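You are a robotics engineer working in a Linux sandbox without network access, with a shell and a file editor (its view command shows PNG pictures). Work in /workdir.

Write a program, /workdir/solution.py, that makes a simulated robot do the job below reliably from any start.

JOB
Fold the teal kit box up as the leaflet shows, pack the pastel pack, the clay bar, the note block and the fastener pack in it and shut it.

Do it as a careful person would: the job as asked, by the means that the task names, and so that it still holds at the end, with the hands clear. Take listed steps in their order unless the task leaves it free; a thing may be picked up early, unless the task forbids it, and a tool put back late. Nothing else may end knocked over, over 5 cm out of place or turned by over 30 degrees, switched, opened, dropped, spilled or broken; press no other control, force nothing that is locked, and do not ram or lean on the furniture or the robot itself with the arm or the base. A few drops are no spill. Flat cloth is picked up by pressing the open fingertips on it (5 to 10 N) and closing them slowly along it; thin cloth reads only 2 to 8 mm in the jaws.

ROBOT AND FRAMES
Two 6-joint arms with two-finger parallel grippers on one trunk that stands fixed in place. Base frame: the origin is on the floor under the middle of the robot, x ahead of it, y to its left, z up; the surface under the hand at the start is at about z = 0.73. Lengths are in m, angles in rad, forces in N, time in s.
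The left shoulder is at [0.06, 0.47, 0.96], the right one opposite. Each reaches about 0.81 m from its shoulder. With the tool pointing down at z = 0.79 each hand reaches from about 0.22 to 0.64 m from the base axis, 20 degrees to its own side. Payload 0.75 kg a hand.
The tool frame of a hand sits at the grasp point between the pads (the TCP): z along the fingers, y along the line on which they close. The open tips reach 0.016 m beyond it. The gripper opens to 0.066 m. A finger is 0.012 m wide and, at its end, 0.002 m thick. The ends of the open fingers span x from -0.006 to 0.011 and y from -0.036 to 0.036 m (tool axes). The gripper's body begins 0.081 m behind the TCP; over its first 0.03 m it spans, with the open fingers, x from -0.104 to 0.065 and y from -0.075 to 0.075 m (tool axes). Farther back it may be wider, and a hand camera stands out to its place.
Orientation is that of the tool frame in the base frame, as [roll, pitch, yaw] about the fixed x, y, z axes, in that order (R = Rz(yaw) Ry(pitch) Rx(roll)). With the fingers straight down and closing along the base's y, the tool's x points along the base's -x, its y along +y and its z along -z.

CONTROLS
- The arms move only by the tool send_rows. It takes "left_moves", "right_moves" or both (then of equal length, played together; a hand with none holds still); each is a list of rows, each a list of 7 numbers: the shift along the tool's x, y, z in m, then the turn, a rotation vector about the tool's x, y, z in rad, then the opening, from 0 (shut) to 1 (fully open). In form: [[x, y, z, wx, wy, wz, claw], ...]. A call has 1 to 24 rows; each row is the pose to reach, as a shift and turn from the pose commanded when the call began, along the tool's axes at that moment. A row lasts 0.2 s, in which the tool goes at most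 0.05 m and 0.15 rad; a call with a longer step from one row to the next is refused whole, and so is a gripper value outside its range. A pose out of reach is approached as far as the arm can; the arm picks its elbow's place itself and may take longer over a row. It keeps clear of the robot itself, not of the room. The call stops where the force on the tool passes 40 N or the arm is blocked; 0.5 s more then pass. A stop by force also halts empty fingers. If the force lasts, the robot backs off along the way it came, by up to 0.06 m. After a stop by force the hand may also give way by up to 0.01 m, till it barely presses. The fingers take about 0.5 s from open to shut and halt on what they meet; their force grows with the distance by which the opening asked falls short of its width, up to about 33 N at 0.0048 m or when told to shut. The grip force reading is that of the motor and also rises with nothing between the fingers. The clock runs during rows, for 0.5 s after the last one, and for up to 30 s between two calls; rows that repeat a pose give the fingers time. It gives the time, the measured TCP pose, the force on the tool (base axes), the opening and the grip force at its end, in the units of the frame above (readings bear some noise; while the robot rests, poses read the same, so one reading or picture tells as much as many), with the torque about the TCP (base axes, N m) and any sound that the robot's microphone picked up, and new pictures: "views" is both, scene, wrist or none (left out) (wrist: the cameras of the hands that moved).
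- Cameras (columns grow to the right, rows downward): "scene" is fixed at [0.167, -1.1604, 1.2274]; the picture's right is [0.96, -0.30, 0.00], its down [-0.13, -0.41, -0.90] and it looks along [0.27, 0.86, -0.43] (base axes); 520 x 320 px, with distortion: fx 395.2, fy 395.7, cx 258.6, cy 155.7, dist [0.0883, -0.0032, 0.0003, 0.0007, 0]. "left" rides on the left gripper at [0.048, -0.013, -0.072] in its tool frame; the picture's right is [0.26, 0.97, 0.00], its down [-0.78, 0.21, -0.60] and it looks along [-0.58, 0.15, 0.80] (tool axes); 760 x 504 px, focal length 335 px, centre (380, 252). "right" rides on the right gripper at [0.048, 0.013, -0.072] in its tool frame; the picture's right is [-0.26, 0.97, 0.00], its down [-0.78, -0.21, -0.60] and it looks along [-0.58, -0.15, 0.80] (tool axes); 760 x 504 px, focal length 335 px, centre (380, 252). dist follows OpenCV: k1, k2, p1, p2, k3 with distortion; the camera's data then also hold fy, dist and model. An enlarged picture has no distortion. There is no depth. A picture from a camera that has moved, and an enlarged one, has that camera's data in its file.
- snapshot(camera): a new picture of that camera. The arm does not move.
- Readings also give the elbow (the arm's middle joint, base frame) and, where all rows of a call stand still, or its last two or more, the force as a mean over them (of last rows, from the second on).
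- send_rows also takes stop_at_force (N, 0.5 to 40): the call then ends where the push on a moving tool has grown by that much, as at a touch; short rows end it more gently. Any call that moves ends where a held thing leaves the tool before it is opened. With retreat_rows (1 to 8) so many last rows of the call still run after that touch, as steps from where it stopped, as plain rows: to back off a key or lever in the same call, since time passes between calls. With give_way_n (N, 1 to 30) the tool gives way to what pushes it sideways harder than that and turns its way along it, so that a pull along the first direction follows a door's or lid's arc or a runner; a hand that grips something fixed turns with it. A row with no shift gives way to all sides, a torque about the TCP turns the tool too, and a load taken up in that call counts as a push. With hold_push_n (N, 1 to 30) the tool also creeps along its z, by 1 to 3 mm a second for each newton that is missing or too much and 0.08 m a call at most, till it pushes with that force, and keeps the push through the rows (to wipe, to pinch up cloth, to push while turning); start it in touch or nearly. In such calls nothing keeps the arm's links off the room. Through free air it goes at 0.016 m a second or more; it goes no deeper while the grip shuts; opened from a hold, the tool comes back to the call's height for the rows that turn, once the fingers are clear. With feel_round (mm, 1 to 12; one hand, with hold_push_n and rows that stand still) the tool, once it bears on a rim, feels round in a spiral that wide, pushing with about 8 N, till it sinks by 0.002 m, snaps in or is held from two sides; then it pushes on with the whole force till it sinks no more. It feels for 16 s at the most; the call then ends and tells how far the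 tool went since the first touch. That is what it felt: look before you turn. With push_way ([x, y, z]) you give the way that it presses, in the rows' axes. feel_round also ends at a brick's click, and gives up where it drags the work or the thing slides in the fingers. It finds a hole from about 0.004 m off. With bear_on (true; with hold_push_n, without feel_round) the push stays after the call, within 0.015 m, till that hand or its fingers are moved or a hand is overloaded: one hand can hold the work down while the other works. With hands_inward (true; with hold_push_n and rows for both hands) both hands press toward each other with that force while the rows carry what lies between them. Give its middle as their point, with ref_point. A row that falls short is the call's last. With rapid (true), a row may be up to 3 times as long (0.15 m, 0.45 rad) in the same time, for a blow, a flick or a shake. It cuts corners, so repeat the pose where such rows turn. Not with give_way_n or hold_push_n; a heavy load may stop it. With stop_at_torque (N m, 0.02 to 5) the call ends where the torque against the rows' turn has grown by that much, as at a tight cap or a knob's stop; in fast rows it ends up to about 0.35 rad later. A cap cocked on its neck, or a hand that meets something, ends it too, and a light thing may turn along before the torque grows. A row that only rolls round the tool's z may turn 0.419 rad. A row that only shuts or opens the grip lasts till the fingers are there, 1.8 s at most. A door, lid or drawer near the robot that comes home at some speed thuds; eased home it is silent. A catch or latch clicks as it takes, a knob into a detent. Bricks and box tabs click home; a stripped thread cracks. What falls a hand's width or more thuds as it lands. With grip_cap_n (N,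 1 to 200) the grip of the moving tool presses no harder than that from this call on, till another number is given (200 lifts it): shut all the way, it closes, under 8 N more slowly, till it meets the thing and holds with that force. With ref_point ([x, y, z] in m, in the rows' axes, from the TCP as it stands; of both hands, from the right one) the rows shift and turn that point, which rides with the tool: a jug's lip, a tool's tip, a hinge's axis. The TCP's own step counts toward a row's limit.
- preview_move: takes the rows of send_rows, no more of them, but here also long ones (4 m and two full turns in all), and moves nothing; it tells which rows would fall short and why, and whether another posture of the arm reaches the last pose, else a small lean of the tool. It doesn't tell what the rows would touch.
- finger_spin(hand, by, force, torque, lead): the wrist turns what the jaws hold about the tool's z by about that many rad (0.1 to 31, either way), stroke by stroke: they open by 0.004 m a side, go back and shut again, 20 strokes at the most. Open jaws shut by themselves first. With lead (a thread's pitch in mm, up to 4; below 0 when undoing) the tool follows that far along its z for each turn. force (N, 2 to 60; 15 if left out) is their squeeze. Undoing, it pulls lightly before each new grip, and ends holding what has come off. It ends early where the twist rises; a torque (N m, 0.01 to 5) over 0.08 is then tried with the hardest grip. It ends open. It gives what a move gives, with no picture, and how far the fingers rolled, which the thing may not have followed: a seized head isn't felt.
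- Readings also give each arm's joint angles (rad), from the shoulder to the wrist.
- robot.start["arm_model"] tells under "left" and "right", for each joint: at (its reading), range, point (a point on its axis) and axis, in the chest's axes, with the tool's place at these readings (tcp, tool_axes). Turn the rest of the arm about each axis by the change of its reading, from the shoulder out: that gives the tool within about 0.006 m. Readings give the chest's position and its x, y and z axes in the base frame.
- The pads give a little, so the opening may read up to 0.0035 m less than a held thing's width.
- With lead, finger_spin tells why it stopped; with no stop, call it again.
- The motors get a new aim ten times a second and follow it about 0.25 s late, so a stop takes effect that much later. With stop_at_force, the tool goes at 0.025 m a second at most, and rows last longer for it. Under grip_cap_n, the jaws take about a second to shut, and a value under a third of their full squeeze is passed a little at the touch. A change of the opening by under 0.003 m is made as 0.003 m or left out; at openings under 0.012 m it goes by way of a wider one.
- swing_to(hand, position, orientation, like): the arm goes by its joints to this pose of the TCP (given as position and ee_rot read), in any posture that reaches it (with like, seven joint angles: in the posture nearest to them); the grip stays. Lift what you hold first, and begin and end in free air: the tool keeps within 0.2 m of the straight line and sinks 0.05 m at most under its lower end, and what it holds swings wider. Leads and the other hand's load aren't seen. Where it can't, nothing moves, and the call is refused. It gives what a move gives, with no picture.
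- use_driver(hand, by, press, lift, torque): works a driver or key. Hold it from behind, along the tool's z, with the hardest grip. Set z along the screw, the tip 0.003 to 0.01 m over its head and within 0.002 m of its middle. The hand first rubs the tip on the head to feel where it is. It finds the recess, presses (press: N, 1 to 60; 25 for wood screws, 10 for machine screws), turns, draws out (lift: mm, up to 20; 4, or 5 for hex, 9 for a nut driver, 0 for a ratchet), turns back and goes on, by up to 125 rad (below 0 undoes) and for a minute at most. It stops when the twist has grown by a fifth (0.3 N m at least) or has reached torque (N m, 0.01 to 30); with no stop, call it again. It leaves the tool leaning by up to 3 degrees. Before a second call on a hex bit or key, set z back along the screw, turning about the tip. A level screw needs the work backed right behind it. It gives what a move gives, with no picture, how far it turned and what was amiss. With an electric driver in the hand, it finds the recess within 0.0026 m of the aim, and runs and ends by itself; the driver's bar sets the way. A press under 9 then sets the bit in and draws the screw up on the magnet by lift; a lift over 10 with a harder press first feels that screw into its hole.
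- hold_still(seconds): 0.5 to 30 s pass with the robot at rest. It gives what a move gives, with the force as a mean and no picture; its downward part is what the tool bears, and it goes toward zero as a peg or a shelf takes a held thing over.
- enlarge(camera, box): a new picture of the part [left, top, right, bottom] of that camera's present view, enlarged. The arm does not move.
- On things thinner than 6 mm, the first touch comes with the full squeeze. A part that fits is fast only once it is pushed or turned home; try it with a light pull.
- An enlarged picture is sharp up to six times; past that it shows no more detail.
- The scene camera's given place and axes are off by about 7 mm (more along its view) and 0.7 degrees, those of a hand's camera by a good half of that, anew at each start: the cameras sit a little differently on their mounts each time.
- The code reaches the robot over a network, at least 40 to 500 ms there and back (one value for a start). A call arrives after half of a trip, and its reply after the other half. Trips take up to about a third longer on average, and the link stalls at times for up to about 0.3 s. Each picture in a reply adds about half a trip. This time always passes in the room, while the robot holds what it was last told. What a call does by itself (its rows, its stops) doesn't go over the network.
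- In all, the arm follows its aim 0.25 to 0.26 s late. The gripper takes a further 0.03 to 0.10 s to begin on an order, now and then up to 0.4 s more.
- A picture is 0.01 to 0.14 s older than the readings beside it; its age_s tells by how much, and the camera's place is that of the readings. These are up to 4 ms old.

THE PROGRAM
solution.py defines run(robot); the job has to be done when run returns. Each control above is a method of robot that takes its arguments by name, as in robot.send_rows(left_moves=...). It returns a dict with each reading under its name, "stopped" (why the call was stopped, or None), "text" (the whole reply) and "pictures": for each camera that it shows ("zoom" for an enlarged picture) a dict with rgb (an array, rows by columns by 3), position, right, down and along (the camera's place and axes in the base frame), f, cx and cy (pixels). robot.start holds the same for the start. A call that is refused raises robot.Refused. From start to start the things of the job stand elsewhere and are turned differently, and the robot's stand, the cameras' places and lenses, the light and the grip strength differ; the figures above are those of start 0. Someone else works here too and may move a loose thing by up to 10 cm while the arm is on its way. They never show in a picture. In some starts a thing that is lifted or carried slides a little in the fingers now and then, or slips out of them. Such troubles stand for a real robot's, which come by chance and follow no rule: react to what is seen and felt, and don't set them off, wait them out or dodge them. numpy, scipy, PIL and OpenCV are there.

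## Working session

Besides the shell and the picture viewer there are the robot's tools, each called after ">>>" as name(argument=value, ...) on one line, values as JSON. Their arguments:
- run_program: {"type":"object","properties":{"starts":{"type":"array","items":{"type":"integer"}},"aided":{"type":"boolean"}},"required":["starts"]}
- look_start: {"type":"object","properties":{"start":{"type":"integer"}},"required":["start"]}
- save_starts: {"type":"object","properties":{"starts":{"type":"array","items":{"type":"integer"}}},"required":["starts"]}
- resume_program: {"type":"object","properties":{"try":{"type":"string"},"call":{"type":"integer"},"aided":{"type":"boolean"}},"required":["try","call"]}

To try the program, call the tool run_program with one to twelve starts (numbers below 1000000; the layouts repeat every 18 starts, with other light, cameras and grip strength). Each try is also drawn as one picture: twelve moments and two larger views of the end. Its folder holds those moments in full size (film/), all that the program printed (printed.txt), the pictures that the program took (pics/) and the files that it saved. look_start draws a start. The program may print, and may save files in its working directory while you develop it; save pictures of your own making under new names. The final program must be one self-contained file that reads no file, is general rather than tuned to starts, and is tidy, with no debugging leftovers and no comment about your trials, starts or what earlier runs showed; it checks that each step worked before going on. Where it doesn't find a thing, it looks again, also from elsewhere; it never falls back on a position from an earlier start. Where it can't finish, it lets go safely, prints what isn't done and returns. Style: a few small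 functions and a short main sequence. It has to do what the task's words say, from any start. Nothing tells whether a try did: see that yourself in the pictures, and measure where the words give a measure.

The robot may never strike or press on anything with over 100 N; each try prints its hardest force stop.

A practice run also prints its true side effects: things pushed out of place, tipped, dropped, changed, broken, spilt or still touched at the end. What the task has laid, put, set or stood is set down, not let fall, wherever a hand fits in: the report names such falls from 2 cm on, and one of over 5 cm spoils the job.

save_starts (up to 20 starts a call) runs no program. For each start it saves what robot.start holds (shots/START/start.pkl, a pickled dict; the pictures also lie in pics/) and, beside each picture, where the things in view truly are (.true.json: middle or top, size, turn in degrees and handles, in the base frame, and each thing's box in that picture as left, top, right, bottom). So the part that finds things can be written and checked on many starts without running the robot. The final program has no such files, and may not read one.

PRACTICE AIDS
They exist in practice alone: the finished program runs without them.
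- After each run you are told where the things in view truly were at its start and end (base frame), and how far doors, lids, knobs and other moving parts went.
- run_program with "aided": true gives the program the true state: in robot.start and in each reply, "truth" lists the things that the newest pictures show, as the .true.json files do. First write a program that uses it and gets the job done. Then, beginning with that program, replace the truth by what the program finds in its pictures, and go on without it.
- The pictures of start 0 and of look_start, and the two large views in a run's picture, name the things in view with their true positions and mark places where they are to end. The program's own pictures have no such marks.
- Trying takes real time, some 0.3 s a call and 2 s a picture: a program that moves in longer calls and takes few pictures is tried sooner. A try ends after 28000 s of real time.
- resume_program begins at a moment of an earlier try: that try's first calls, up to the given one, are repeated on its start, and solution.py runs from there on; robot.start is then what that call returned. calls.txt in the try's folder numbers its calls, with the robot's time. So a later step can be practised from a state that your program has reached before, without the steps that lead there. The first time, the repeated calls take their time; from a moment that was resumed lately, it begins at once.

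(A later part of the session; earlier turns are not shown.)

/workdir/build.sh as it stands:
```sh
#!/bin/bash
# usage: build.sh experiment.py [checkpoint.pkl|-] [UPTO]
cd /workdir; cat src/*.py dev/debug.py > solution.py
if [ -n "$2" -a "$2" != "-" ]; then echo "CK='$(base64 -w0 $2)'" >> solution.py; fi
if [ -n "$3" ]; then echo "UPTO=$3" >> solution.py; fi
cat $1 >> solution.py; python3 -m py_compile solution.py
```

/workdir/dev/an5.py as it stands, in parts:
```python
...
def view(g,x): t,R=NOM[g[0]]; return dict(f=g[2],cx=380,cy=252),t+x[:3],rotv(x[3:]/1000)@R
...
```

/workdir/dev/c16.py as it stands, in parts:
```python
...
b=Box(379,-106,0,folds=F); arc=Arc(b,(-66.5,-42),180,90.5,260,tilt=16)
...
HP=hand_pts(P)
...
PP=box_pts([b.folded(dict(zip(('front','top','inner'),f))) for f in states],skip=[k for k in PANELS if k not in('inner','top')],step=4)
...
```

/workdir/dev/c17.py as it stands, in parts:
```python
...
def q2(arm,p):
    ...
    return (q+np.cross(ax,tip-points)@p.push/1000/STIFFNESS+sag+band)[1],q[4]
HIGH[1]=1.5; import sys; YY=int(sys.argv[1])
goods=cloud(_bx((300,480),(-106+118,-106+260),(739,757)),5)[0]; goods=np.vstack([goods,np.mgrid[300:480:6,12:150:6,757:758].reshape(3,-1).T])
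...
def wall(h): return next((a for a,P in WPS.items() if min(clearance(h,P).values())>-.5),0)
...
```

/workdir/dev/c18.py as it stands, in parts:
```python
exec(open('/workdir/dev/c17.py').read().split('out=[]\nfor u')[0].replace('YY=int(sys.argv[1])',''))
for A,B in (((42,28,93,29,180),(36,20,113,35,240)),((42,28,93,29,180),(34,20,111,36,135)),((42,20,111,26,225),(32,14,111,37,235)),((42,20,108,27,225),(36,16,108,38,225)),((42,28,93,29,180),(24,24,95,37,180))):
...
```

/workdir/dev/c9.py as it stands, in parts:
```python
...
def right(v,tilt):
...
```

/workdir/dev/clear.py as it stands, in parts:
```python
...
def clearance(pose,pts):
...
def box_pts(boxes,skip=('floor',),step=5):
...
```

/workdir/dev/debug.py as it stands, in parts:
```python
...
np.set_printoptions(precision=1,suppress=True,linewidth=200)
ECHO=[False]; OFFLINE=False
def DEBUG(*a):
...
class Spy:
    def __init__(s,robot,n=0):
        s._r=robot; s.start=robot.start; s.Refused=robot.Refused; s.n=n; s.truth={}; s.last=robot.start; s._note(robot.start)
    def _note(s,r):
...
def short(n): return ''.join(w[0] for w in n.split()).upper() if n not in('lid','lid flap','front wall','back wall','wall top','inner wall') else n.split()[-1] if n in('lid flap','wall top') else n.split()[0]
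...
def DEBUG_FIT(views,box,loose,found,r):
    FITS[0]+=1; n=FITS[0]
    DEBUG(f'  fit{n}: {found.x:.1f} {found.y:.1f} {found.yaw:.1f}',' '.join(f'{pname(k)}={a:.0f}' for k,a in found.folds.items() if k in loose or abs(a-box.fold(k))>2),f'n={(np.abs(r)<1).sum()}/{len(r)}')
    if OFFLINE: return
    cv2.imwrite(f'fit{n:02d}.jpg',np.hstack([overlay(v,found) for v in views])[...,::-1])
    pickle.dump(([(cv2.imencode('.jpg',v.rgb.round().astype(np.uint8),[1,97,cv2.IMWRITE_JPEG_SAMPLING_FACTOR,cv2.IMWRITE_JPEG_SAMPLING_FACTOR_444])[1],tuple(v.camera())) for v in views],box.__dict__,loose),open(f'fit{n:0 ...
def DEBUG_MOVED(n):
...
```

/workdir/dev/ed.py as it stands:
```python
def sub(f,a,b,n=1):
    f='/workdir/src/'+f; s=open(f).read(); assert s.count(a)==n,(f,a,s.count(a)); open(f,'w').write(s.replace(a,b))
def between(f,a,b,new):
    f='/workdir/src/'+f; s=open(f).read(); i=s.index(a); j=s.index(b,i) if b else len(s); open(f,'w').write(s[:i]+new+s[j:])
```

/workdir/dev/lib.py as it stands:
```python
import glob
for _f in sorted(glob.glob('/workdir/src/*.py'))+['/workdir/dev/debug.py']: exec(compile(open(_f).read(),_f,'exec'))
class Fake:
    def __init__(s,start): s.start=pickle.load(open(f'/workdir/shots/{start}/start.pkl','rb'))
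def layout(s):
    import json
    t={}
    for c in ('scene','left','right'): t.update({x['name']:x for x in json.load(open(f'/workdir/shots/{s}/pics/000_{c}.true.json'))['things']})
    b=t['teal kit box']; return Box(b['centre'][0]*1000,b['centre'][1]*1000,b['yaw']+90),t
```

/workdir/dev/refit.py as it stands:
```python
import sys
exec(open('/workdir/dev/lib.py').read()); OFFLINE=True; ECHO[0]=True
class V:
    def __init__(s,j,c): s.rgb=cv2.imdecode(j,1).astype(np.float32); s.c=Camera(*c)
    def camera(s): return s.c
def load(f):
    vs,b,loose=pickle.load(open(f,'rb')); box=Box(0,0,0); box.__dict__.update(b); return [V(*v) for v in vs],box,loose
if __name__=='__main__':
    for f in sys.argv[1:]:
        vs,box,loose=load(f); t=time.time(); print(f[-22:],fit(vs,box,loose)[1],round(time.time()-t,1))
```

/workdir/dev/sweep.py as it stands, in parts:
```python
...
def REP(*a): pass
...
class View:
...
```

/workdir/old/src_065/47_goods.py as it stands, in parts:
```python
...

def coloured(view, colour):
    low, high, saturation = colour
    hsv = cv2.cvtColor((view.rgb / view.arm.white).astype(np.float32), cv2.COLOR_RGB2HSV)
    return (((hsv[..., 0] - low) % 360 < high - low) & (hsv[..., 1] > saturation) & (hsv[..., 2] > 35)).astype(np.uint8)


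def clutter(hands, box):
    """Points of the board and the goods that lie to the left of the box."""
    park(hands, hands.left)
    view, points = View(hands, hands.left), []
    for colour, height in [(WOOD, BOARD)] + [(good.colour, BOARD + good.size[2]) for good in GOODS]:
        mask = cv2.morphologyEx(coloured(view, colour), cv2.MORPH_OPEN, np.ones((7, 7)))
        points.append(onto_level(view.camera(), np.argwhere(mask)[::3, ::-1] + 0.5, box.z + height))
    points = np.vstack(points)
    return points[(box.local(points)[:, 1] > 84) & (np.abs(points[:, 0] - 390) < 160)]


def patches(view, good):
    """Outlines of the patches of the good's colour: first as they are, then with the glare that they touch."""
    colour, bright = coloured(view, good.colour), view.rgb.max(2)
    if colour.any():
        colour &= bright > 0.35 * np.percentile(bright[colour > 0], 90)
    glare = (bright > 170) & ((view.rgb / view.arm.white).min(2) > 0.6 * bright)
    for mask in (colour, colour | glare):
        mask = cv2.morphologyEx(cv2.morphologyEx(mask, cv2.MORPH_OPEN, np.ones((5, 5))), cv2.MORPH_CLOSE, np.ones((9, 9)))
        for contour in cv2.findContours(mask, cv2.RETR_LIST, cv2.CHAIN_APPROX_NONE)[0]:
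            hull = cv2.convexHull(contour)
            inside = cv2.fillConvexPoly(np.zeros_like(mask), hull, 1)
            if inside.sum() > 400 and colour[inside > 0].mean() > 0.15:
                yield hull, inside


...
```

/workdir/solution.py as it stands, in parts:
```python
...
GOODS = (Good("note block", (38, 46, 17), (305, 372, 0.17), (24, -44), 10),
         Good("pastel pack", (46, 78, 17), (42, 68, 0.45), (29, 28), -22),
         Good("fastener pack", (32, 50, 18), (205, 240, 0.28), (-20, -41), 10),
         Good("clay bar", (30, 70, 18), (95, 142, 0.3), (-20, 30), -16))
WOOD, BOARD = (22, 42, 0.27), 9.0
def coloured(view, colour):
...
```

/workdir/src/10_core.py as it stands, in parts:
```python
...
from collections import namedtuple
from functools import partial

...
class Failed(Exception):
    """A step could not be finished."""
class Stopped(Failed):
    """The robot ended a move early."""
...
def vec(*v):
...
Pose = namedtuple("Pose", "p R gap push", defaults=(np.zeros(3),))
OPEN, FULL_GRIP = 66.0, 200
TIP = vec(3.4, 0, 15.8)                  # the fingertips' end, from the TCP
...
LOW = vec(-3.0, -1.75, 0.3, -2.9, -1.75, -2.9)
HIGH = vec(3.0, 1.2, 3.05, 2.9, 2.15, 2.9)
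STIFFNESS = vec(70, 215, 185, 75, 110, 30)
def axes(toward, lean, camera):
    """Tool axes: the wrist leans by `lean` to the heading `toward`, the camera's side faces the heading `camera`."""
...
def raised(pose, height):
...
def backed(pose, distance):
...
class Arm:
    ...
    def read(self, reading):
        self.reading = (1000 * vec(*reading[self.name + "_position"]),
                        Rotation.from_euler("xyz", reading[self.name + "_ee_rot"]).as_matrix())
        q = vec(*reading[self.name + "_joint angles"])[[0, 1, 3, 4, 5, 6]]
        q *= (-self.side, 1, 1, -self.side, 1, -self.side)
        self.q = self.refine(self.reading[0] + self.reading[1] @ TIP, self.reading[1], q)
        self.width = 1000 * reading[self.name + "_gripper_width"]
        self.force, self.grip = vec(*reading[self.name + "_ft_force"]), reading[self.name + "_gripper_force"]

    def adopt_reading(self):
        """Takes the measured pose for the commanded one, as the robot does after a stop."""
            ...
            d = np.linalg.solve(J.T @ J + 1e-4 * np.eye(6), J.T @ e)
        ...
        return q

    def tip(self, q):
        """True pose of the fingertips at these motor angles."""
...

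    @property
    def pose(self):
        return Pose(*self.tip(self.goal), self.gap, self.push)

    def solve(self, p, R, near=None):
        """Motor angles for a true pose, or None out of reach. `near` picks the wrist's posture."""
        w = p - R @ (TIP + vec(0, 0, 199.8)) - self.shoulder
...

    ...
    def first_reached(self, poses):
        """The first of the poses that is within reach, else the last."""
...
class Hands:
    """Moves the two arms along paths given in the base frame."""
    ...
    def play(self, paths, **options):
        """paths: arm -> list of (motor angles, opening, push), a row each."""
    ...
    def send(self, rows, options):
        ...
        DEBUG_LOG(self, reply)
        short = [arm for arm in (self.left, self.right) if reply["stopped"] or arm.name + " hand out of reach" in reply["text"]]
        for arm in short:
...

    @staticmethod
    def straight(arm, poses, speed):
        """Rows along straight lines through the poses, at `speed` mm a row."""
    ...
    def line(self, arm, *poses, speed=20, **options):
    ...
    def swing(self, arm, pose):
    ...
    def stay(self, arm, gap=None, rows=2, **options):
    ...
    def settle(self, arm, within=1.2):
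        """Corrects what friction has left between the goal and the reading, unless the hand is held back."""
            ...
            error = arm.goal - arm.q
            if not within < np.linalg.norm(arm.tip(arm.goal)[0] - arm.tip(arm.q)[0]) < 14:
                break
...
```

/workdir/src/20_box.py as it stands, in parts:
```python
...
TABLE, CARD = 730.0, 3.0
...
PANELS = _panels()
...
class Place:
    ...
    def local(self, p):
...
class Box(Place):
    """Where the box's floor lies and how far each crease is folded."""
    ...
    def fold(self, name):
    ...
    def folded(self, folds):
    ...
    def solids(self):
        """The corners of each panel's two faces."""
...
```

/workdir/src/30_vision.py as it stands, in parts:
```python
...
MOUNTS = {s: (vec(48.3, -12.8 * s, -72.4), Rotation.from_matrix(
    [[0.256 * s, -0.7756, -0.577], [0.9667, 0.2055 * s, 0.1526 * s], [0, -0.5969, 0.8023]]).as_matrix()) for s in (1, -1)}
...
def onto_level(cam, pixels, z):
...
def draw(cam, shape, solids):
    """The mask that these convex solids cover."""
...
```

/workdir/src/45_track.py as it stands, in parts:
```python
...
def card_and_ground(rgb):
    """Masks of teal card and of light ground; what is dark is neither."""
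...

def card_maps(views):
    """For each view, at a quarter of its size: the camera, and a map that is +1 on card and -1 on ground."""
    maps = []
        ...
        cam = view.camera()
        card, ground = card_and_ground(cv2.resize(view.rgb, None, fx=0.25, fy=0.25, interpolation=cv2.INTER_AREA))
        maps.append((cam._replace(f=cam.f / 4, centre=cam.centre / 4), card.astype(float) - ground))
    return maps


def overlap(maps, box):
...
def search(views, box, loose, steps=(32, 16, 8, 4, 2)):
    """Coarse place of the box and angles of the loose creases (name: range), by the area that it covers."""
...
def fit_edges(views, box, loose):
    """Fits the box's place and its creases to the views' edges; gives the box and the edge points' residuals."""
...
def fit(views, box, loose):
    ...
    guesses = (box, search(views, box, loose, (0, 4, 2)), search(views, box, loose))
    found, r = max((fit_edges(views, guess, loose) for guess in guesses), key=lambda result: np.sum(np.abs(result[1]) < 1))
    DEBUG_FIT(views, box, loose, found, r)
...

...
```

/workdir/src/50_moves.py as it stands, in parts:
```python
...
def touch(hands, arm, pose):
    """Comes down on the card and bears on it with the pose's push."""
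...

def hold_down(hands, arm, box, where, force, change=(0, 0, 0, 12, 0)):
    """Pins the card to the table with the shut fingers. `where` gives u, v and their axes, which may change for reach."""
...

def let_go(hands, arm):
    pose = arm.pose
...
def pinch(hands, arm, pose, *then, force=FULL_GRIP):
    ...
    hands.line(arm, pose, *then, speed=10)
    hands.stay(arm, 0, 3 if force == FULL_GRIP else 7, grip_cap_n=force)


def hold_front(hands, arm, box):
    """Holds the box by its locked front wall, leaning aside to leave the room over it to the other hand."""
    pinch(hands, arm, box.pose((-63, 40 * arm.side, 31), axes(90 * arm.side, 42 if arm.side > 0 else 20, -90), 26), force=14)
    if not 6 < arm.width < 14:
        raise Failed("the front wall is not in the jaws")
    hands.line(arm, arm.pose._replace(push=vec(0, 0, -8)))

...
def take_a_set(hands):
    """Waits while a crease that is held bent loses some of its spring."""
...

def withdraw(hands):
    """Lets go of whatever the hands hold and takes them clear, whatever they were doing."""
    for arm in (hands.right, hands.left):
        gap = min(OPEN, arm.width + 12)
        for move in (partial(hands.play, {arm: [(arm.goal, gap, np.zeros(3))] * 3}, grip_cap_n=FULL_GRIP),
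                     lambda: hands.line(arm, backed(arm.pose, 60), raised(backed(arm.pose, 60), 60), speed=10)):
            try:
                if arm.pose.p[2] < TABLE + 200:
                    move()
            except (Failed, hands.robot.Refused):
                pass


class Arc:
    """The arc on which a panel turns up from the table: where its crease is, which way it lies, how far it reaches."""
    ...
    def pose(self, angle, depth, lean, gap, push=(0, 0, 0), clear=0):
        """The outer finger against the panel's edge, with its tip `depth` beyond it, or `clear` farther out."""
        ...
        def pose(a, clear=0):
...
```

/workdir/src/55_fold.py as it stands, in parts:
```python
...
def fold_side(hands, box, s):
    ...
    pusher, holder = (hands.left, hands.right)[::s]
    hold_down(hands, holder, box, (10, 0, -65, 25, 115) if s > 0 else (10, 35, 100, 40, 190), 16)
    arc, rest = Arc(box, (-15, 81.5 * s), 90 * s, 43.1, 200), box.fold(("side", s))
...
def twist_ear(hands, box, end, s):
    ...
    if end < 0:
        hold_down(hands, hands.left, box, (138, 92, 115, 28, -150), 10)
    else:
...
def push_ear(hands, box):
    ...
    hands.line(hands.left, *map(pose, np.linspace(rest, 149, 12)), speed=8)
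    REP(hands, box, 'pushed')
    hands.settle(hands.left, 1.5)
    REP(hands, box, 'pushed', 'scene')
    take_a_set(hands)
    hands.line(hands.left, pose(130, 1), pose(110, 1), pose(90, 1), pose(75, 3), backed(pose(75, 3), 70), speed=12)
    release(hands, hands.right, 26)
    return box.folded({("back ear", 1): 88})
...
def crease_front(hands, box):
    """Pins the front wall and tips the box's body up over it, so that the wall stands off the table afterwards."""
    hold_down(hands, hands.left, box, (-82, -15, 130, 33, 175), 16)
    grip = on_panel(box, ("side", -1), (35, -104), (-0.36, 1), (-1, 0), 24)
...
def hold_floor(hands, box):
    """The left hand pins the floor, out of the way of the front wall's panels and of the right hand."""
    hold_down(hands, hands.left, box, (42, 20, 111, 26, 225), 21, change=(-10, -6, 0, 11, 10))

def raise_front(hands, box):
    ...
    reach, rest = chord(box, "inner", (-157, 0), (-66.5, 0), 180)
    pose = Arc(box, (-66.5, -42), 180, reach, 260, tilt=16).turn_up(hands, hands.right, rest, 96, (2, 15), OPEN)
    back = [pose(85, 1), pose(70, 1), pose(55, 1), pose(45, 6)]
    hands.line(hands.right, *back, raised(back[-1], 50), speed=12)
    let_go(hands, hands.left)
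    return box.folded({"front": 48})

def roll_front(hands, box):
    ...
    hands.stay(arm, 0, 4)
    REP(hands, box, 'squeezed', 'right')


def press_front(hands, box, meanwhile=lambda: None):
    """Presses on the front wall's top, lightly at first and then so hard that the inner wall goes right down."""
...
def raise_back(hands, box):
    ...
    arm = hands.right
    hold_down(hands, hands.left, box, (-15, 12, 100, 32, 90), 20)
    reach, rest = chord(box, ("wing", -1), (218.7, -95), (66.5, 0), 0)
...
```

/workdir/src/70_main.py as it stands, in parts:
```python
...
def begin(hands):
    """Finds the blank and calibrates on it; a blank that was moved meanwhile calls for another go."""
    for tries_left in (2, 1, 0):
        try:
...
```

View /workdir/m.png

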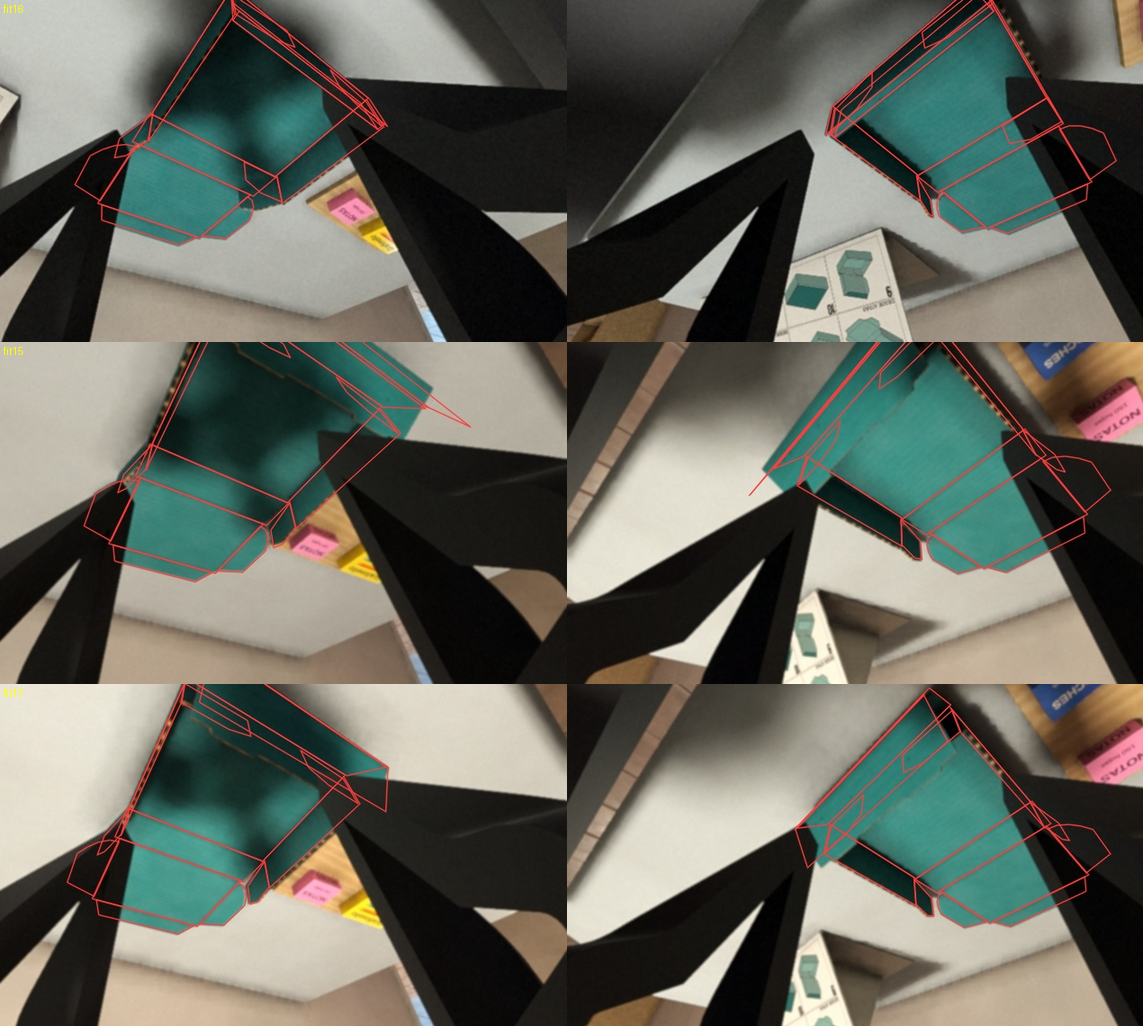

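```bash
cd /workdir && cat > dev/c19.py <<'EOF'
exec(open('/workdir/dev/c17.py').read().split('out=[]\nfor u')[0].replace('YY=int(sys.argv[1])',''))
W=box_pts([b.folded({('side',1):88.5})],skip=[k for k in PANELS if k!=('side',1)],step=2)
out=[]
for t in range(84,136,9):
 for l in (23,26,29,32,35,38,41,44):
  for c in range(-180,180,15):
   R=axes(t,l,c)
   v=next((v for v in range(40,-12,-2) if all(min(clearance(b.pose((30,w,4),R,1.5),W).values())>0 for w in (v,v-4,v-10,v-20))),None)
   if v is None: continue
   for u in (12,18,24,30,36,42):
        h=b.pose((u,v,4),R,1.5)
        m,w5=q2(L,Box(379,-140,4).pose((u,v,4),R,1.5,(0,0,-12)))
        if m>1.25 or abs(w5)<.25: continue
        p=min(clearance(h,PP).values())
        if p<1: continue
        k=min(clearance(h,HP).values()); g=min(clearance(h,goods).values())
        if k<int(sys.argv[1]) or g<2: continue
        Y=next(Y for Y in range(-200,0) if q2(L,Box(379,Y,4).pose((u,v,4),R,1.5,(0,0,-12)))[0]<1.205)
        out.append((Y,(u,v),(t,l,c),'panel',round(p),'hand',round(k),'goods',round(g))); break
out.sort()
for o in out[:12]: print(*o)
EOF
python3 dev/c19.py 16 > /tmp/o1 & python3 dev/c19.py 10 | head -6 > /tmp/o2; wait; cat /tmp/o1; echo; cat /tmp/o2; grep -E "bring" runs/065_start1/log.txt | sed -n '5,14p'
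```

```text
-149 (30, 18) (93, 35, 0) panel 4 hand 20 goods 6
-146 (30, 22) (93, 32, 0) panel 6 hand 21 goods 9
-146 (36, 26) (102, 29, 0) panel 2 hand 17 goods 14
-144 (18, 12) (84, 38, 0) panel 9 hand 21 goods 2
-144 (18, 18) (84, 35, 0) panel 12 hand 21 goods 6
-144 (30, 24) (84, 38, 90) panel 1 hand 21 goods 12
-144 (42, 22) (102, 32, -180) panel 3 hand 24 goods 9
-143 (30, 26) (93, 29, 0) panel 8 hand 21 goods 14
-143 (30, 28) (84, 35, 90) panel 3 hand 21 goods 17
-142 (18, 22) (84, 32, 0) panel 13 hand 20 goods 9
-142 (30, 12) (102, 32, -135) panel 4 hand 21 goods 10
-142 (30, 22) (93, 32, -180) panel 1 hand 25 goods 9

-153 (24, 12) (93, 38, 0) panel 2 hand 14 goods 2
-153 (24, 18) (93, 35, 0) panel 6 hand 14 goods 6
-150 (18, 12) (93, 35, 15) panel 2 hand 10 goods 6
-150 (24, 22) (93, 32, 0) panel 8 hand 15 goods 9
-150 (30, 26) (102, 29, 0) panel 3 hand 11 goods 14
-148 (12, 12) (84, 38, 0) panel 8 hand 16 goods 2
  bring 314.4 -204.2 -0.1 to 310 -203.4
  bring 314.0 -203.9 0.1 to 310 -204.7
  bring 313.9 -203.7 0.3 to 375 -150.0
  bring 378.6 -151.3 -0.0 to 375 -149.2
  bring 377.0 -151.2 -1.3 to 375 -150.9
  bring 377.9 -151.7 -1.4 to 375 -153.1
  bring 380.7 -152.0 -1.6 to 375 -162.0
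  bring 381.1 -162.9 4.2 to 375 -147.8
  bring 379.7 -148.7 4.2 to 375 -147.2
  bring 378.8 -146.9 4.2 to 375 -146.1
```

```bash
cd /workdir && cat > dev/c18.py <<'EOF'
exec(open('/workdir/dev/c17.py').read().split('out=[]\nfor u')[0].replace('YY=int(sys.argv[1])',''))
WPS={a:box_pts([b.folded({('side',1):a})],skip=[k for k in PANELS if k!=('side',1)],step=2) for a in (92,90,88,86,84,82,80)}
for A,B in (((42,20,111,26,225,21),(32,14,111,37,235,21)),((42,20,111,26,225,21),(26,8,101,35,225,12)),((42,20,111,26,225,21),(24,10,103,34,225,12)),((30,26,93,29,0,21),(26,17,93,35,0,13))):
  print(A,B)
  for f in np.linspace(0,1,5):
    u,v,*l,F=vec(*A)+f*(vec(*B)-A); R=axes(*l); h=b.pose((u,v,4),R,1.5)
    Y=next(Y for Y in range(-200,0) if q2(L,Box(379,Y,4.2).pose((u,v,4),R,1.5,(0,0,-F)))[0]<1.205)
    print('  ',f,'Y',Y,'wall',wall(h),'panel,hand,goods',[round(min(clearance(h,X).values())) for X in (PP,HP,goods)],min(clearance(h,PP).items(),key=lambda t:t[1])[0])
EOF
python3 dev/c18.py
```

```text
(42, 20, 111, 26, 225, 21) (32, 14, 111, 37, 235, 21)
   0.0 Y -125 wall 88 panel,hand,goods [8, 24, 17] rail
   0.25 Y -133 wall 88 panel,hand,goods [5, 23, 13] rail
   0.5 Y -141 wall 86 panel,hand,goods [3, 23, 10] rail
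   0.75 Y -148 wall 82 panel,hand,goods [0, 22, 7] rail
   1.0 Y -155 wall 0 panel,hand,goods [-2, 22, 7] rail
(42, 20, 111, 26, 225, 21) (26, 8, 101, 35, 225, 12)
   0.0 Y -125 wall 88 panel,hand,goods [8, 24, 17] rail
   0.25 Y -132 wall 90 panel,hand,goods [5, 23, 14] cam
   0.5 Y -138 wall 90 panel,hand,goods [4, 21, 11] cam
   0.75 Y -143 wall 90 panel,hand,goods [2, 20, 8] cam
   1.0 Y -148 wall 88 panel,hand,goods [0, 19, 6] cam
(42, 20, 111, 26, 225, 21) (24, 10, 103, 34, 225, 12)
   0.0 Y -125 wall 88 panel,hand,goods [8, 24, 17] rail
   0.25 Y -132 wall 90 panel,hand,goods [5, 22, 15] cam
   0.5 Y -138 wall 88 panel,hand,goods [4, 20, 12] cam
   0.75 Y -144 wall 88 panel,hand,goods [1, 18, 10] cam
   1.0 Y -150 wall 88 panel,hand,goods [-1, 16, 7] cam
(30, 26, 93, 29, 0, 21) (26, 17, 93, 35, 0, 13)
   0.0 Y -137 wall 90 panel,hand,goods [8, 21, 14] mount
   0.25 Y -141 wall 90 panel,hand,goods [7, 20, 12] mount
   0.5 Y -144 wall 90 panel,hand,goods [7, 19, 9] mount
   0.75 Y -147 wall 90 panel,hand,goods [6, 18, 8] mount
   1.0 Y -150 wall 90 panel,hand,goods [5, 16, 6] mount
```

```bash
cd /workdir && cat >> dev/lib.py <<'EOF'
def load_ck(f):
    n,l,r,bare,st=pickle.loads(zlib.decompress(open(f,'rb').read())); H=Hands(Fake(7)); H.left.__dict__.update(l); H.right.__dict__.update(r)
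    b=Box(0,0,0); b.__dict__.update(st['box']); return H,b,n
def load_view(H,png):
    import json
    j=json.load(open(png[:-4]+'.json')); arm=H.left if 'left' in png else H.right; v=View.__new__(View); v.arm=arm; v.width=66
    v.rgb=cv2.GaussianBlur(cv2.imread(png)[...,::-1].astype(np.float32),(0,0),.8); v.f=j['f']; v.centre=vec(j['cx'],j['cy'])
    t,Rm=MOUNTS[arm.side]; Rc=np.array([j['right'],j['down'],j['along']]).T; R=Rotation.from_matrix(Rc@Rm.T).as_matrix(); p=1000*vec(*j['position'])-R@t+R@TIP
    o=arm.offset; arm.offset=o*0; v.q=arm.solve(p,R); arm.offset=o; return v
EOF
python3 - <<'EOF'
exec(open('/workdir/dev/clear.py').read())
H,b,n=load_ck('runs/065_start1/ck_5.pkl'); fs=[f for f in sorted(glob.glob('runs/065_start1/pics/*_left.png'))]
print(n,[f[-12:-9] for f in fs])
fs=[f for f in fs if int(f[-12:-9])>n][:2]; ims=[]
for f in fs:
    v=load_view(H,f); im=v.rgb.copy(); cam=v.camera()
    for colour,h in [(WOOD,BOARD)]+[(g.colour,BOARD+g.size[2]) for g in GOODS]:
        m=cv2.morphologyEx(coloured(v,colour),cv2.MORPH_OPEN,np.ones((7,7))); px=np.argwhere(m)[:,::-1]; P=onto_level(cam,px+.5,b.z+h); ok=(b.local(P)[:,1]>84)&(np.abs(P[:,0]-390)<160)
        im[px[ok,1],px[ok,0]]*=.6
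        if ok.any(): print(f[-12:],colour,[int(P[ok&(np.abs(P[:,0]-x)<8),1].min(initial=999)) for x in range(310,500,20)])
    ims.append(im[250:500,200:600])
cv2.imwrite('m.png',cv2.resize(np.hstack(ims),None,fx=1.4,fy=1.4)[...,::-1].astype(np.uint8))
EOF
```

```text
311 ['000', '036', '040', '044', '047', '051', '055', '059', '071', '092', '120', '152', '169', '198', '231', '250', '283', '313', '345', '363', '382', '410', '453', '467', '486', '528', '531', '543', '562', '603', '641']
313_left.png (22, 42, 0.27) [-60, -63, 1, -56, -55, -53, -47, 9, -53, -52]
313_left.png (305, 372, 0.17) [999, 999, 999, 999, 999, 382, -43, -45, -42, 999]
313_left.png (42, 68, 0.45) [999, 999, 999, 999, 999, 47, 47, 49, 999, 999]
313_left.png (205, 240, 0.28) [999, -26, -50, -27, 999, 999, 999, 999, 999, 999]
313_left.png (95, 142, 0.3) [999, 45, 46, 999, 999, 999, 999, 999, 999, 999]
345_left.png (22, 42, 0.27) [-59, -60, 4, -55, -57, -52, -44, 9, -53, -51]
345_left.png (305, 372, 0.17) [999, 999, 999, 999, 999, 999, -43, -43, -41, 999]
345_left.png (42, 68, 0.45) [999, 999, 999, 999, 999, 58, 48, 49, 999, 999]
345_left.png (205, 240, 0.28) [999, -25, -49, -46, 999, 999, 999, 999, 999, 999]
345_left.png (95, 142, 0.3) [999, 45, 47, 999, 999, 999, 999, 999, 999, 999]
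```

View /workdir/m.png

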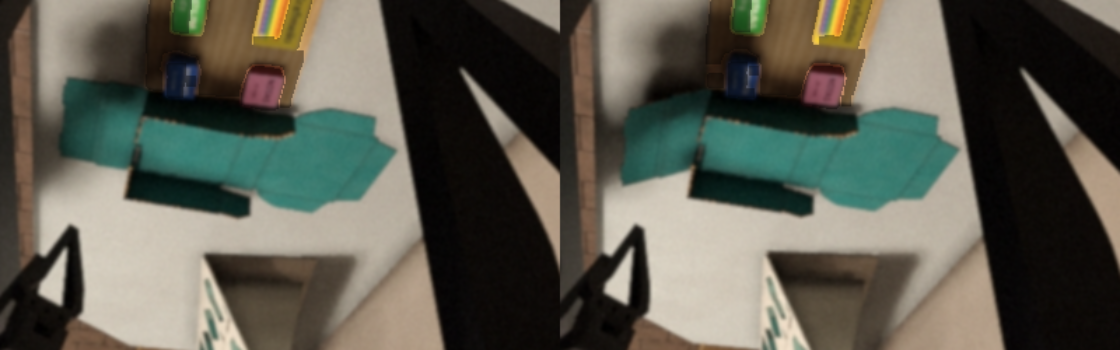

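```bash
cd /workdir && cat > /tmp/e.py <<'EOF'
exec(open('/workdir/dev/ed.py').read())
between('47_goods.py','def coloured(','def clutter','''def coloured(view, colour, shade=0):
    """Mask of a colour, without what is darker than `shade` times its bright parts."""
    low, high, least = colour
    hue, saturation, value = cv2.split(cv2.cvtColor((view.rgb / view.arm.white).astype(np.float32), cv2.COLOR_RGB2HSV))
    mask = ((hue - low) % 360 < high - low) & (saturation > least) & (value > 35)
    return (mask & (value > shade * np.percentile(np.append(value[mask], 0), 90))).astype(np.uint8)


''')
sub('47_goods.py','cv2.morphologyEx(coloured(view, colour), cv2.MORPH_OPEN','cv2.morphologyEx(coloured(view, colour, 0.45), cv2.MORPH_OPEN')
sub('47_goods.py','''    colour, bright = coloured(view, good.colour), view.rgb.max(2)
    if colour.any():
        colour &= bright > 0.35 * np.percentile(bright[colour > 0], 90)
''','''    colour, bright = coloured(view, good.colour, 0.35), view.rgb.max(2)
''')
between('50_moves.py','def hold_down(','def let_go','''def hold_down(hands, arm, box, hold, change=(0, 0, 0, 12, 0, 0)):
    """Pins the card to the table with the shut fingers. `hold` is u, v, their axes and the force; reach may change it."""
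    touch(hands, arm, arm.first_reached([box.pose((u, v, CARD + 1), axes(*lean), 1.5, (0, 0, -force))
                                         for u, v, *lean, force in np.linspace(hold, np.add(hold, change), 13)]))


''')
sub('55_fold.py','(10, 0, -65, 25, 115) if s > 0 else (10, 35, 100, 40, 190), 16)','(10, 0, -65, 25, 115, 16) if s > 0 else (10, 35, 100, 40, 190, 16))')
sub('55_fold.py','-150), 10)','-150, 10))')
sub('55_fold.py','175), 16)','175, 16))')
sub('55_fold.py','(42, 20, 111, 26, 225), 21, change=(-10, -6, 0, 11, 10))','(42, 20, 111, 26, 225, 21), change=(-16, -12, -10, 9, 0, -9))')
sub('55_fold.py','32, 90), 20)','32, 90, 20))')
sub('55_fold.py','''"""The left hand pins the floor, out of the way of the front wall's panels and of the right hand."""''','''"""The left hand pins the floor, clear of the left side, of the front wall's panels and of the right hand."""''')
sub('55_fold.py','''rest, 96, (2, 15), OPEN)
    back = [pose(85, 1), pose(70, 1), pose(55, 1), pose(45, 6)]''','''rest, 96, (2, 15), OPEN)
    take_a_set(hands)
    back = [pose(85, 1), pose(70, 1), pose(55, 1), pose(48, 6)]''')
sub('55_fold.py','box.folded({"front": 48})','box.folded({"front": 52, "top": 4})')
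sub('10_core.py','HIGH = vec(3.0, 1.2,','HIGH = vec(3.0, 1.205,')
EOF
python3 /tmp/e.py; cat > /tmp/a.py <<'EOF'
exec(open('/workdir/dev/refit.py').read().split("if __name__")[0])
import itertools
def fine(views,box,k=.5):
    s=0; sol=box.solids()
    for v in views:
        cam=v.camera(); card,ground=card_and_ground(cv2.resize(v.rgb,None,fx=k,fy=k,interpolation=cv2.INTER_AREA))
        s+=np.sum(draw(cam._replace(f=cam.f*k,centre=cam.centre*k),card.shape,sol)*(card.astype(float)-ground))
    return s
for f in sys.argv[1:]:
    vs,box,loose=load(f); print(f)
    gs=[box,search(vs,box,loose,(0,4,2)),search(vs,box,loose)]
    t=time.time(); maps=card_maps(vs); b0=fit_edges(vs,gs[2],loose)[0]
    G=sorted((b0.folded(dict(zip(loose,a))) for a in itertools.product(*[np.arange(l,h+1,12) for l,h in loose.values()])),key=lambda b:-overlap(maps,b)); gs+=G[:2]; print('  grid s',round(time.time()-t,1))
    for g in gs:
        b,r=fit_edges(vs,g,loose); print('  ',[round(g.fold(k)) for k in loose],'->',[round(b.fold(k)) for k in loose],(np.abs(r)<1).sum(),len(r),overlap(maps,b),fine(vs,b))
EOF
python3 /tmp/a.py runs/065_start3/fit1[56].pkl runs/065_start1/fit1[57].pkl runs/065_start5/fit1[468].pkl
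```

```text
runs/065_start3/fit15.pkl
  grid s 0.1
   [88] -> [88] 260 313 4921.0 20076.0
   [54] -> [43] 259 331 4928.0 20133.0
   [54] -> [43] 259 331 4928.0 20133.0
   [48] -> [38] 264 323 4930.0 20137.0
   [60] -> [54] 261 320 4933.0 20124.0
runs/065_start3/fit16.pkl
  grid s 0.1
   [88] -> [88] 297 347 4886.0 19898.0
   [54] -> [43] 300 354 4895.0 19951.0
   [66] -> [63] 295 352 4894.0 19937.0
   [48] -> [37] 301 350 4896.0 19949.0
   [60] -> [54] 291 349 4892.0 19940.0
runs/065_start1/fit15.pkl
  grid s 0.8
   [45, 0, 0] -> [69, 3, 0] 158 202 6354.0 25596.0
   [54, 0, 0] -> [70, -3, -5] 147 236 6294.0 25545.0
   [48, 0, 0] -> [50, -2, -4] 132 185 6230.0 25227.0
   [36, 12, 12] -> [30, 18, 19] 132 194 6235.0 25198.0
   [36, 0, 24] -> [33, 4, 29] 136 188 6215.0 25218.0
runs/065_start1/fit17.pkl
  grid s 0.8
   [89, 88, 92] -> [83, 88, 92] 30 79 4897.0 19606.0
   [66, 0, 42] -> [46, 32, 39] 363 470 5053.0 20615.0
   [78, 88, 92] -> [78, 88, 92] 123 224 5081.0 20434.0
   [84, 0, 12] -> [81, 0, 12] 283 373 5049.0 20376.0
   [84, 12, 0] -> [81, 22, 9] 176 257 5056.0 20415.0
runs/065_start5/fit14.pkl
  grid s 0.8
   [89, 88, 92] -> [90, 88, 92] 282 354 4783.0 19776.0
   [90, 88, 92] -> [90, 88, 92] 296 374 4784.0 19787.0
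   [90, 88, 92] -> [90, 88, 92] 296 374 4784.0 19787.0
   [84, 24, 96] -> [90, 22, 94] 285 368 4769.0 19782.0
   [84, 48, 60] -> [90, 46, 60] 291 367 4780.0 19780.0
runs/065_start5/fit16.pkl
  grid s 0.1
   [88] -> [88] 286 369 4829.0 19813.0
   [96] -> [89] 283 363 4828.0 19804.0
   [96] -> [89] 283 363 4828.0 19804.0
   [96] -> [89] 289 366 4829.0 19813.0
   [84] -> [87] 285 365 4830.0 19806.0
runs/065_start5/fit18.pkl
  grid s 0.1
   [22, 0] -> [15, 7] 292 356 7981.0 32489.0
   [18, 0] -> [15, 7] 289 356 7981.0 32493.0
   [18, 0] -> [15, 7] 289 356 7981.0 32493.0
   [24, -10] -> [15, 7] 288 354 7977.0 32490.0
   [12, 14] -> [14, 9] 290 355 7982.0 32511.0
```

```bash
cd /workdir && cat > /tmp/e.py <<'EOF'
exec(open('/workdir/dev/ed.py').read())
sub('45_track.py','''def card_maps(views):
    """For each view, at a quarter of its size: the camera, and a map that is +1 on card and -1 on ground."""''','''def card_maps(views, scale=0.25):
    """For each view, scaled down: the camera, and a map that is +1 on card and -1 on ground."""''')
sub('45_track.py','fx=0.25, fy=0.25','fx=scale, fy=scale')
sub('45_track.py','f=cam.f / 4, centre=cam.centre / 4','f=cam.f * scale, centre=cam.centre * scale')
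sub('45_track.py','''    found, r = max((fit_edges(views, guess, loose) for guess in guesses), key=lambda result: np.sum(np.abs(result[1]) < 1))''',
'''    maps = card_maps(views, 0.5)
    found, r = max((fit_edges(views, guess, loose) for guess in guesses),
                   key=lambda result: overlap(maps, result[0]) / 3 + np.sum(np.abs(result[1]) < 1))''')
sub('10_core.py','''        q = vec(*reading[self.name + "_joint angles"])[[0, 1, 3, 4, 5, 6]]
        q *= (''','''        self.joints = list(reading[self.name + "_joint angles"])
        q = vec(*self.joints)[[0, 1, 3, 4, 5, 6]] * (''')
sub('10_core.py','''    @staticmethod
    def straight(''','''    def realign(self, arm):
        """Makes the robot's commanded pose the one that is reckoned with here; rows only ever add to it."""
        p, R = arm.sent
        arm.read(self.robot.swing_to(hand=arm.name, position=(p / 1000).tolist(), like=arm.joints,
                                     orientation=Rotation.from_matrix(R).as_euler("xyz").tolist()))

    @staticmethod
    def straight(''')
sub('../dev/debug.py',"box.__dict__,loose),open(f'fit{n:02d}.pkl','wb'))","box.__dict__,loose),open(f'fit{n:02d}.pkl','wb')); pickle.dump((TRUTH[0].truth,TRUTH[0].n),open(f'fit{n:02d}.truth','wb'))")
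sub('../dev/debug.py',"s._note(robot.start)","s._note(robot.start); TRUTH[0]=s")
sub('../dev/debug.py',"ECHO=[False];","ECHO=[False]; TRUTH=[None];")
EOF
python3 /tmp/e.py; cat > dev/e40.py <<'EOF'
def run(robot):
    H=Hands(Spy(robot)); a=H.left
    def E(t): print(t,(a.tip(a.q)[0]-a.tip(a.goal)[0]).round(1),(a.q-a.goal).round(3)*1000,H.robot.last['clock'])
    A=Pose(vec(340,0,830),axes(90,35,-90),30); B=Pose(vec(300,200,950),axes(90,0,180),30)
    H.swing(a,A); H.stay(a); E('A'); H.realign(a); print(H.robot.last['text'][:200]); E('realigned')
    H.swing(a,B); H.stay(a); E('B'); H.swing(a,A); H.stay(a); E('A')
    a.sent=a.reading; H.swing(a,B); H.stay(a); E('B corrupt'); H.realign(a); E('realigned'); H.swing(a,A); H.stay(a); E('A'); H.swing(a,B); H.stay(a); E('B')
    a=H.right; C=Pose(vec(300,-150,850),axes(180,14,-90),2); D=C._replace(p=vec(236,-150,772))
    H.swing(a,C); H.stay(a); E('C')
    try: H.line(a,D)
    except Stopped: print([l for l in H.robot.last['text'].split('\n') if 'reach' in l],H.robot.last['stopped'])
    E('D'); H.line(a,C); H.stay(a); E('C'); H.realign(a); E('realigned'); H.line(a,raised(C,50),C); H.stay(a); E('C')
EOF
./build.sh dev/e40.py
```

```text
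(no output)
```

>>> run_program(starts=[3], aided=true)

```text
start 3: the program ran to its end; ended at 45 s after 22 calls; force stops 0; side effects: none; picture: runs/066_start3/film.png
truly, at the start (base frame, m): teal kit box middle [0.324, -0.123, 0.731], turned -85.0 degrees; pastel pack middle [0.394, 0.191, 0.747], turned -97.0 degrees; teal kit box inside top [0.326, -0.123, 0.733], turned -85.0 degrees; clay bar middle [0.305, 0.203, 0.748], turned -97.0 degrees; note block middle [0.381, 0.089, 0.747], turned -97.0 degrees; fastener pack middle [0.292, 0.101, 0.748], turned -97.0 degrees; school goods board middle [0.344, 0.152, 0.734], turned -97.0 degrees; teal kit box left back ear middle [0.402, -0.013, 0.731], turned to 0.0 degrees (shut 90.0, open 0.0); teal kit box back wall middle [0.412, -0.115, 0.731], turned to -0.0 degrees (shut 90.0, open 0.0); teal kit box left side middle [0.314, -0.021, 0.731], turned to 0.0 degrees (shut 90.0, open 0.0); teal kit box front wall middle [0.236, -0.132, 0.731], turned to -0.0 degrees (shut 90.0, open 0.0); teal kit box right side middle [0.334, -0.226, 0.731], turned to 0.0 degrees (shut 90.0, open 0.0); teal kit box left lid wing middle [0.489, -0.014, 0.731], turned to 0.0 degrees (shut 90.0, open 0.0); teal kit box left front ear middle [0.224, -0.03, 0.731], turned to -0.0 degrees (shut 90.0, open 0.0); teal kit box right back ear middle [0.421, -0.217, 0.731], turned to 0.0 degrees (shut 90.0, open 0.0); teal kit box right front ear middle [0.244, -0.235, 0.731], turned to -0.0 degrees (shut 90.0, open 0.0)
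truly, at the end (base frame, m): teal kit box middle [0.324, -0.123, 0.731], turned -85.0 degrees; pastel pack middle [0.394, 0.191, 0.747], turned -97.0 degrees; teal kit box inside top [0.326, -0.123, 0.733], turned -85.0 degrees; clay bar middle [0.305, 0.203, 0.748], turned -97.0 degrees; note block middle [0.381, 0.089, 0.747], turned -97.0 degrees; fastener pack middle [0.292, 0.101, 0.748], turned -97.0 degrees; teal kit box front wall middle [0.236, -0.132, 0.731], turned to -0.0 degrees (shut 90.0, open 0.0); teal kit box wall top middle [0.212, -0.134, 0.731], turned to -0.0 degrees (shut 90.0, open 0.0); teal kit box right side middle [0.334, -0.226, 0.731], turned to 0.0 degrees (shut 90.0, open 0.0); teal kit box right front ear middle [0.244, -0.235, 0.731], turned to -0.0 degrees (shut 90.0, open 0.0); teal kit box inner wall middle [0.187, -0.137, 0.731], turned to 0.0 degrees (shut 90.0, open 0.0); teal kit box back wall middle [0.412, -0.115, 0.731], turned to -0.0 degrees (shut 90.0, open 0.0); teal kit box left side middle [0.314, -0.021, 0.731], turned to 0.0 degrees (shut 90.0, open 0.0); teal kit box left front ear middle [0.224, -0.03, 0.731], turned to -0.0 degrees (shut 90.0, open 0.0); teal kit box right back ear middle [0.421, -0.217, 0.731], turned to 0.0 degrees (shut 90.0, open 0.0); teal kit box left back ear middle [0.402, -0.013, 0.731], turned to 0.0 degrees (shut 90.0, open 0.0)
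truly, parts that move: teal kit box left back ear turns from 90 (shut) to 0 (open) degrees: 0 at the start, 0 to 0 on the way, 0 at the end; teal kit box back wall turns from 90 (shut) to 0 (open) degrees: -0 at the start, -0 to -0 on the way, -0 at the end; teal kit box left side turns from 90 (shut) to 0 (open) degrees: 0 at the start, 0 to 0 on the way, 0 at the end; teal kit box front wall turns from 90 (shut) to 0 (open) degrees: -0 at the start, -0 to -0 on the way, -0 at the end; teal kit box right side turns from 90 (shut) to 0 (open) degrees: 0 at the start, 0 to 0 on the way, 0 at the end; teal kit box left lid wing turns from 90 (shut) to 0 (open) degrees: 0 at the start, 0 to 0 on the way, 0 at the end; teal kit box left front ear turns from 90 (shut) to 0 (open) degrees: -0 at the start, -0 to -0 on the way, -0 at the end; teal kit box right back ear turns from 90 (shut) to 0 (open) degrees: 0 at the start, 0 to 0 on the way, 0 at the end
A [ 0.2  0.7 -0.2] [ 1. -1.  3. -2. -3.  5.] 5.2
clock: 6.0
left_position: [0.3402, 0.0123, 0.8405]
left_ee_rot: [-3.138, -0.611, -1.572]
left_ft_force: [1.5, -0.5, 2.6]
left_ft_torque: [0.07, -0.02, -0.18]
left_gripper_width: 0.0301
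left_gripper_fo
realigned [ 0.2  0.5 -0.5] [ 0. -1.  3. -2. -5.  3.] 6.0
B [ 0.6  0.1 -0. ] [ 0.  1. -1.  3.  0. -2.] 11.0
A [1.5 0.  0.5] [ 2. -1.  0. -4. -4.  6.] 15.9
B corrupt [-0.  -5.   3.2] [ -5.  -3.  -8.  -8.  -6. -11.] 20.9
realigned [-0.2  0.6  0.8] [ 0. -4.  2.  0. -1.  2.] 21.7
A [-1.1  0.5  1.4] [-1. -5.  3.  1.  2. -2.] 26.7
B [-2.1  1.2 -0.6] [-2. -3.  6. -1.  2. -1.] 31.7
C [ 0.7  1.2 -0.7] [ 1.  5. -4. -3. -1.  4.] 36.5
D [-0.6 -1.   0.3] [  4.  -3.   6. -11.  -1.  15.] 38.3
C [-0.7  0.3  1.3] [ 1. -3. -1.  4.  3. -4.] 41.2
realigned [-0.2  0.7  1.5] [ 0. -3. -1.  2.  1. -4.] 42.0
C [ 1.2 -2.3 -0.7] [-3. -1.  4. -5. -1.  1.] 44.7
```

```bash
cd /workdir && cat > /tmp/e.py <<'EOF'
exec(open('/workdir/dev/ed.py').read())
between('10_core.py','        short = [arm for arm in','    def realign','''        short = [arm for arm in rows[0] if reply["stopped"] or arm.name + " hand out of reach" in reply["text"]]
        for arm in short:
            arm.adopt_reading()
        for arm in (self.left, self.right):
            if arm not in short and "passed its limit" in (reply["stopped"] or ""):
                arm.sent = arm.reading
                if arm.push.any():
                    self.stay(arm)
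        if short:
            raise Stopped(reply["stopped"] or f"the {short[0].name} hand fell short")

''')
sub('10_core.py','''    def solve(self''','''    @property
    def miss(self):
        """How far the fingertips are from their goal."""
        return np.linalg.norm(self.tip(self.goal)[0] - self.tip(self.q)[0])

    def solve(self''')
sub('10_core.py','within < np.linalg.norm(arm.tip(arm.goal)[0] - arm.tip(arm.q)[0]) < 14','within < arm.miss < 14')
sub('50_moves.py','''    hands.stay(arm, 0, 3 if force == FULL_GRIP else 7, grip_cap_n=force)
''','''    hands.stay(arm, 0, 3 if force == FULL_GRIP else 7, grip_cap_n=force)
    if not 0.8 < arm.width < 14:
        raise Failed("the card is not in the jaws")
''')
sub('50_moves.py','''    if not 6 < arm.width < 14:
        raise Failed("the front wall is not in the jaws")
''','')
between('50_moves.py','def withdraw','class Arc','''def withdraw(hands):
    """Lets go of whatever the hands hold and takes them clear, whatever they were doing."""
    for arm in (hands.right, hands.left):
        if arm.pose.p[2] < TABLE + 200:
            with suppress(Failed, hands.robot.Refused):
                hands.play({arm: [(arm.goal, min(OPEN, arm.width + 12), np.zeros(3))] * 3}, grip_cap_n=FULL_GRIP)
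            with suppress(Failed, hands.robot.Refused):
                hands.line(arm, backed(arm.pose, 60), raised(backed(arm.pose, 60), 60), speed=10)
        with suppress(hands.robot.Refused):
            hands.realign(arm)


''')
sub('10_core.py','from functools','from contextlib import suppress\nfrom functools')
sub('70_main.py','''    for tries_left in (2, 1, 0):''','''    withdraw(hands)
    for tries_left in (2, 1, 0):''')
sub('55_fold.py','''    REP(hands, box, 'pushed')
    hands.settle(hands.left, 1.5)
    REP(hands, box, 'pushed', 'scene')
''','''    hands.settle(hands.left, 1.5)
    REP(hands, box, 'pushed', 'scene')
    if hands.left.miss > 8:
        raise Failed("the ear does not give way")
''')
sub('55_fold.py','''    REP(hands, box, 'squeezed', 'right')
''','''    REP(hands, box, 'squeezed', 'right')
    if not 6 < arm.width < 16:
        raise Failed("the inner wall has not come down")
''')
EOF
python3 /tmp/e.py; sed -i 's/^def scene_masks(h).*/def scene_masks(h): return None,np.zeros((9,9))\nHands.realign=lambda s,a:0/' dev/sweep.py; python3 dev/sweep.py "[1,4]" "[5,6]"; python3 dev/sweep.py "[1,4]" | grep FAIL; ./build.sh dev/full.py
```

```text
--- layout 1 edge -56 easel -402
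5 raise the front wall : r.plat=-4@[263,-192,762] at 379,-140
6 lock the front wall : hands=-12@[409,-121,758] f-/table=6 jump right [ 329. -185.  752.] singular right
--- layout 4 edge 33 easel -297
5 raise the front wall : r.plat=-4@[263,-157,762] at 379,-105
6 lock the front wall : hands=-10@[337,-70,838] f-/table=6 singular right
```

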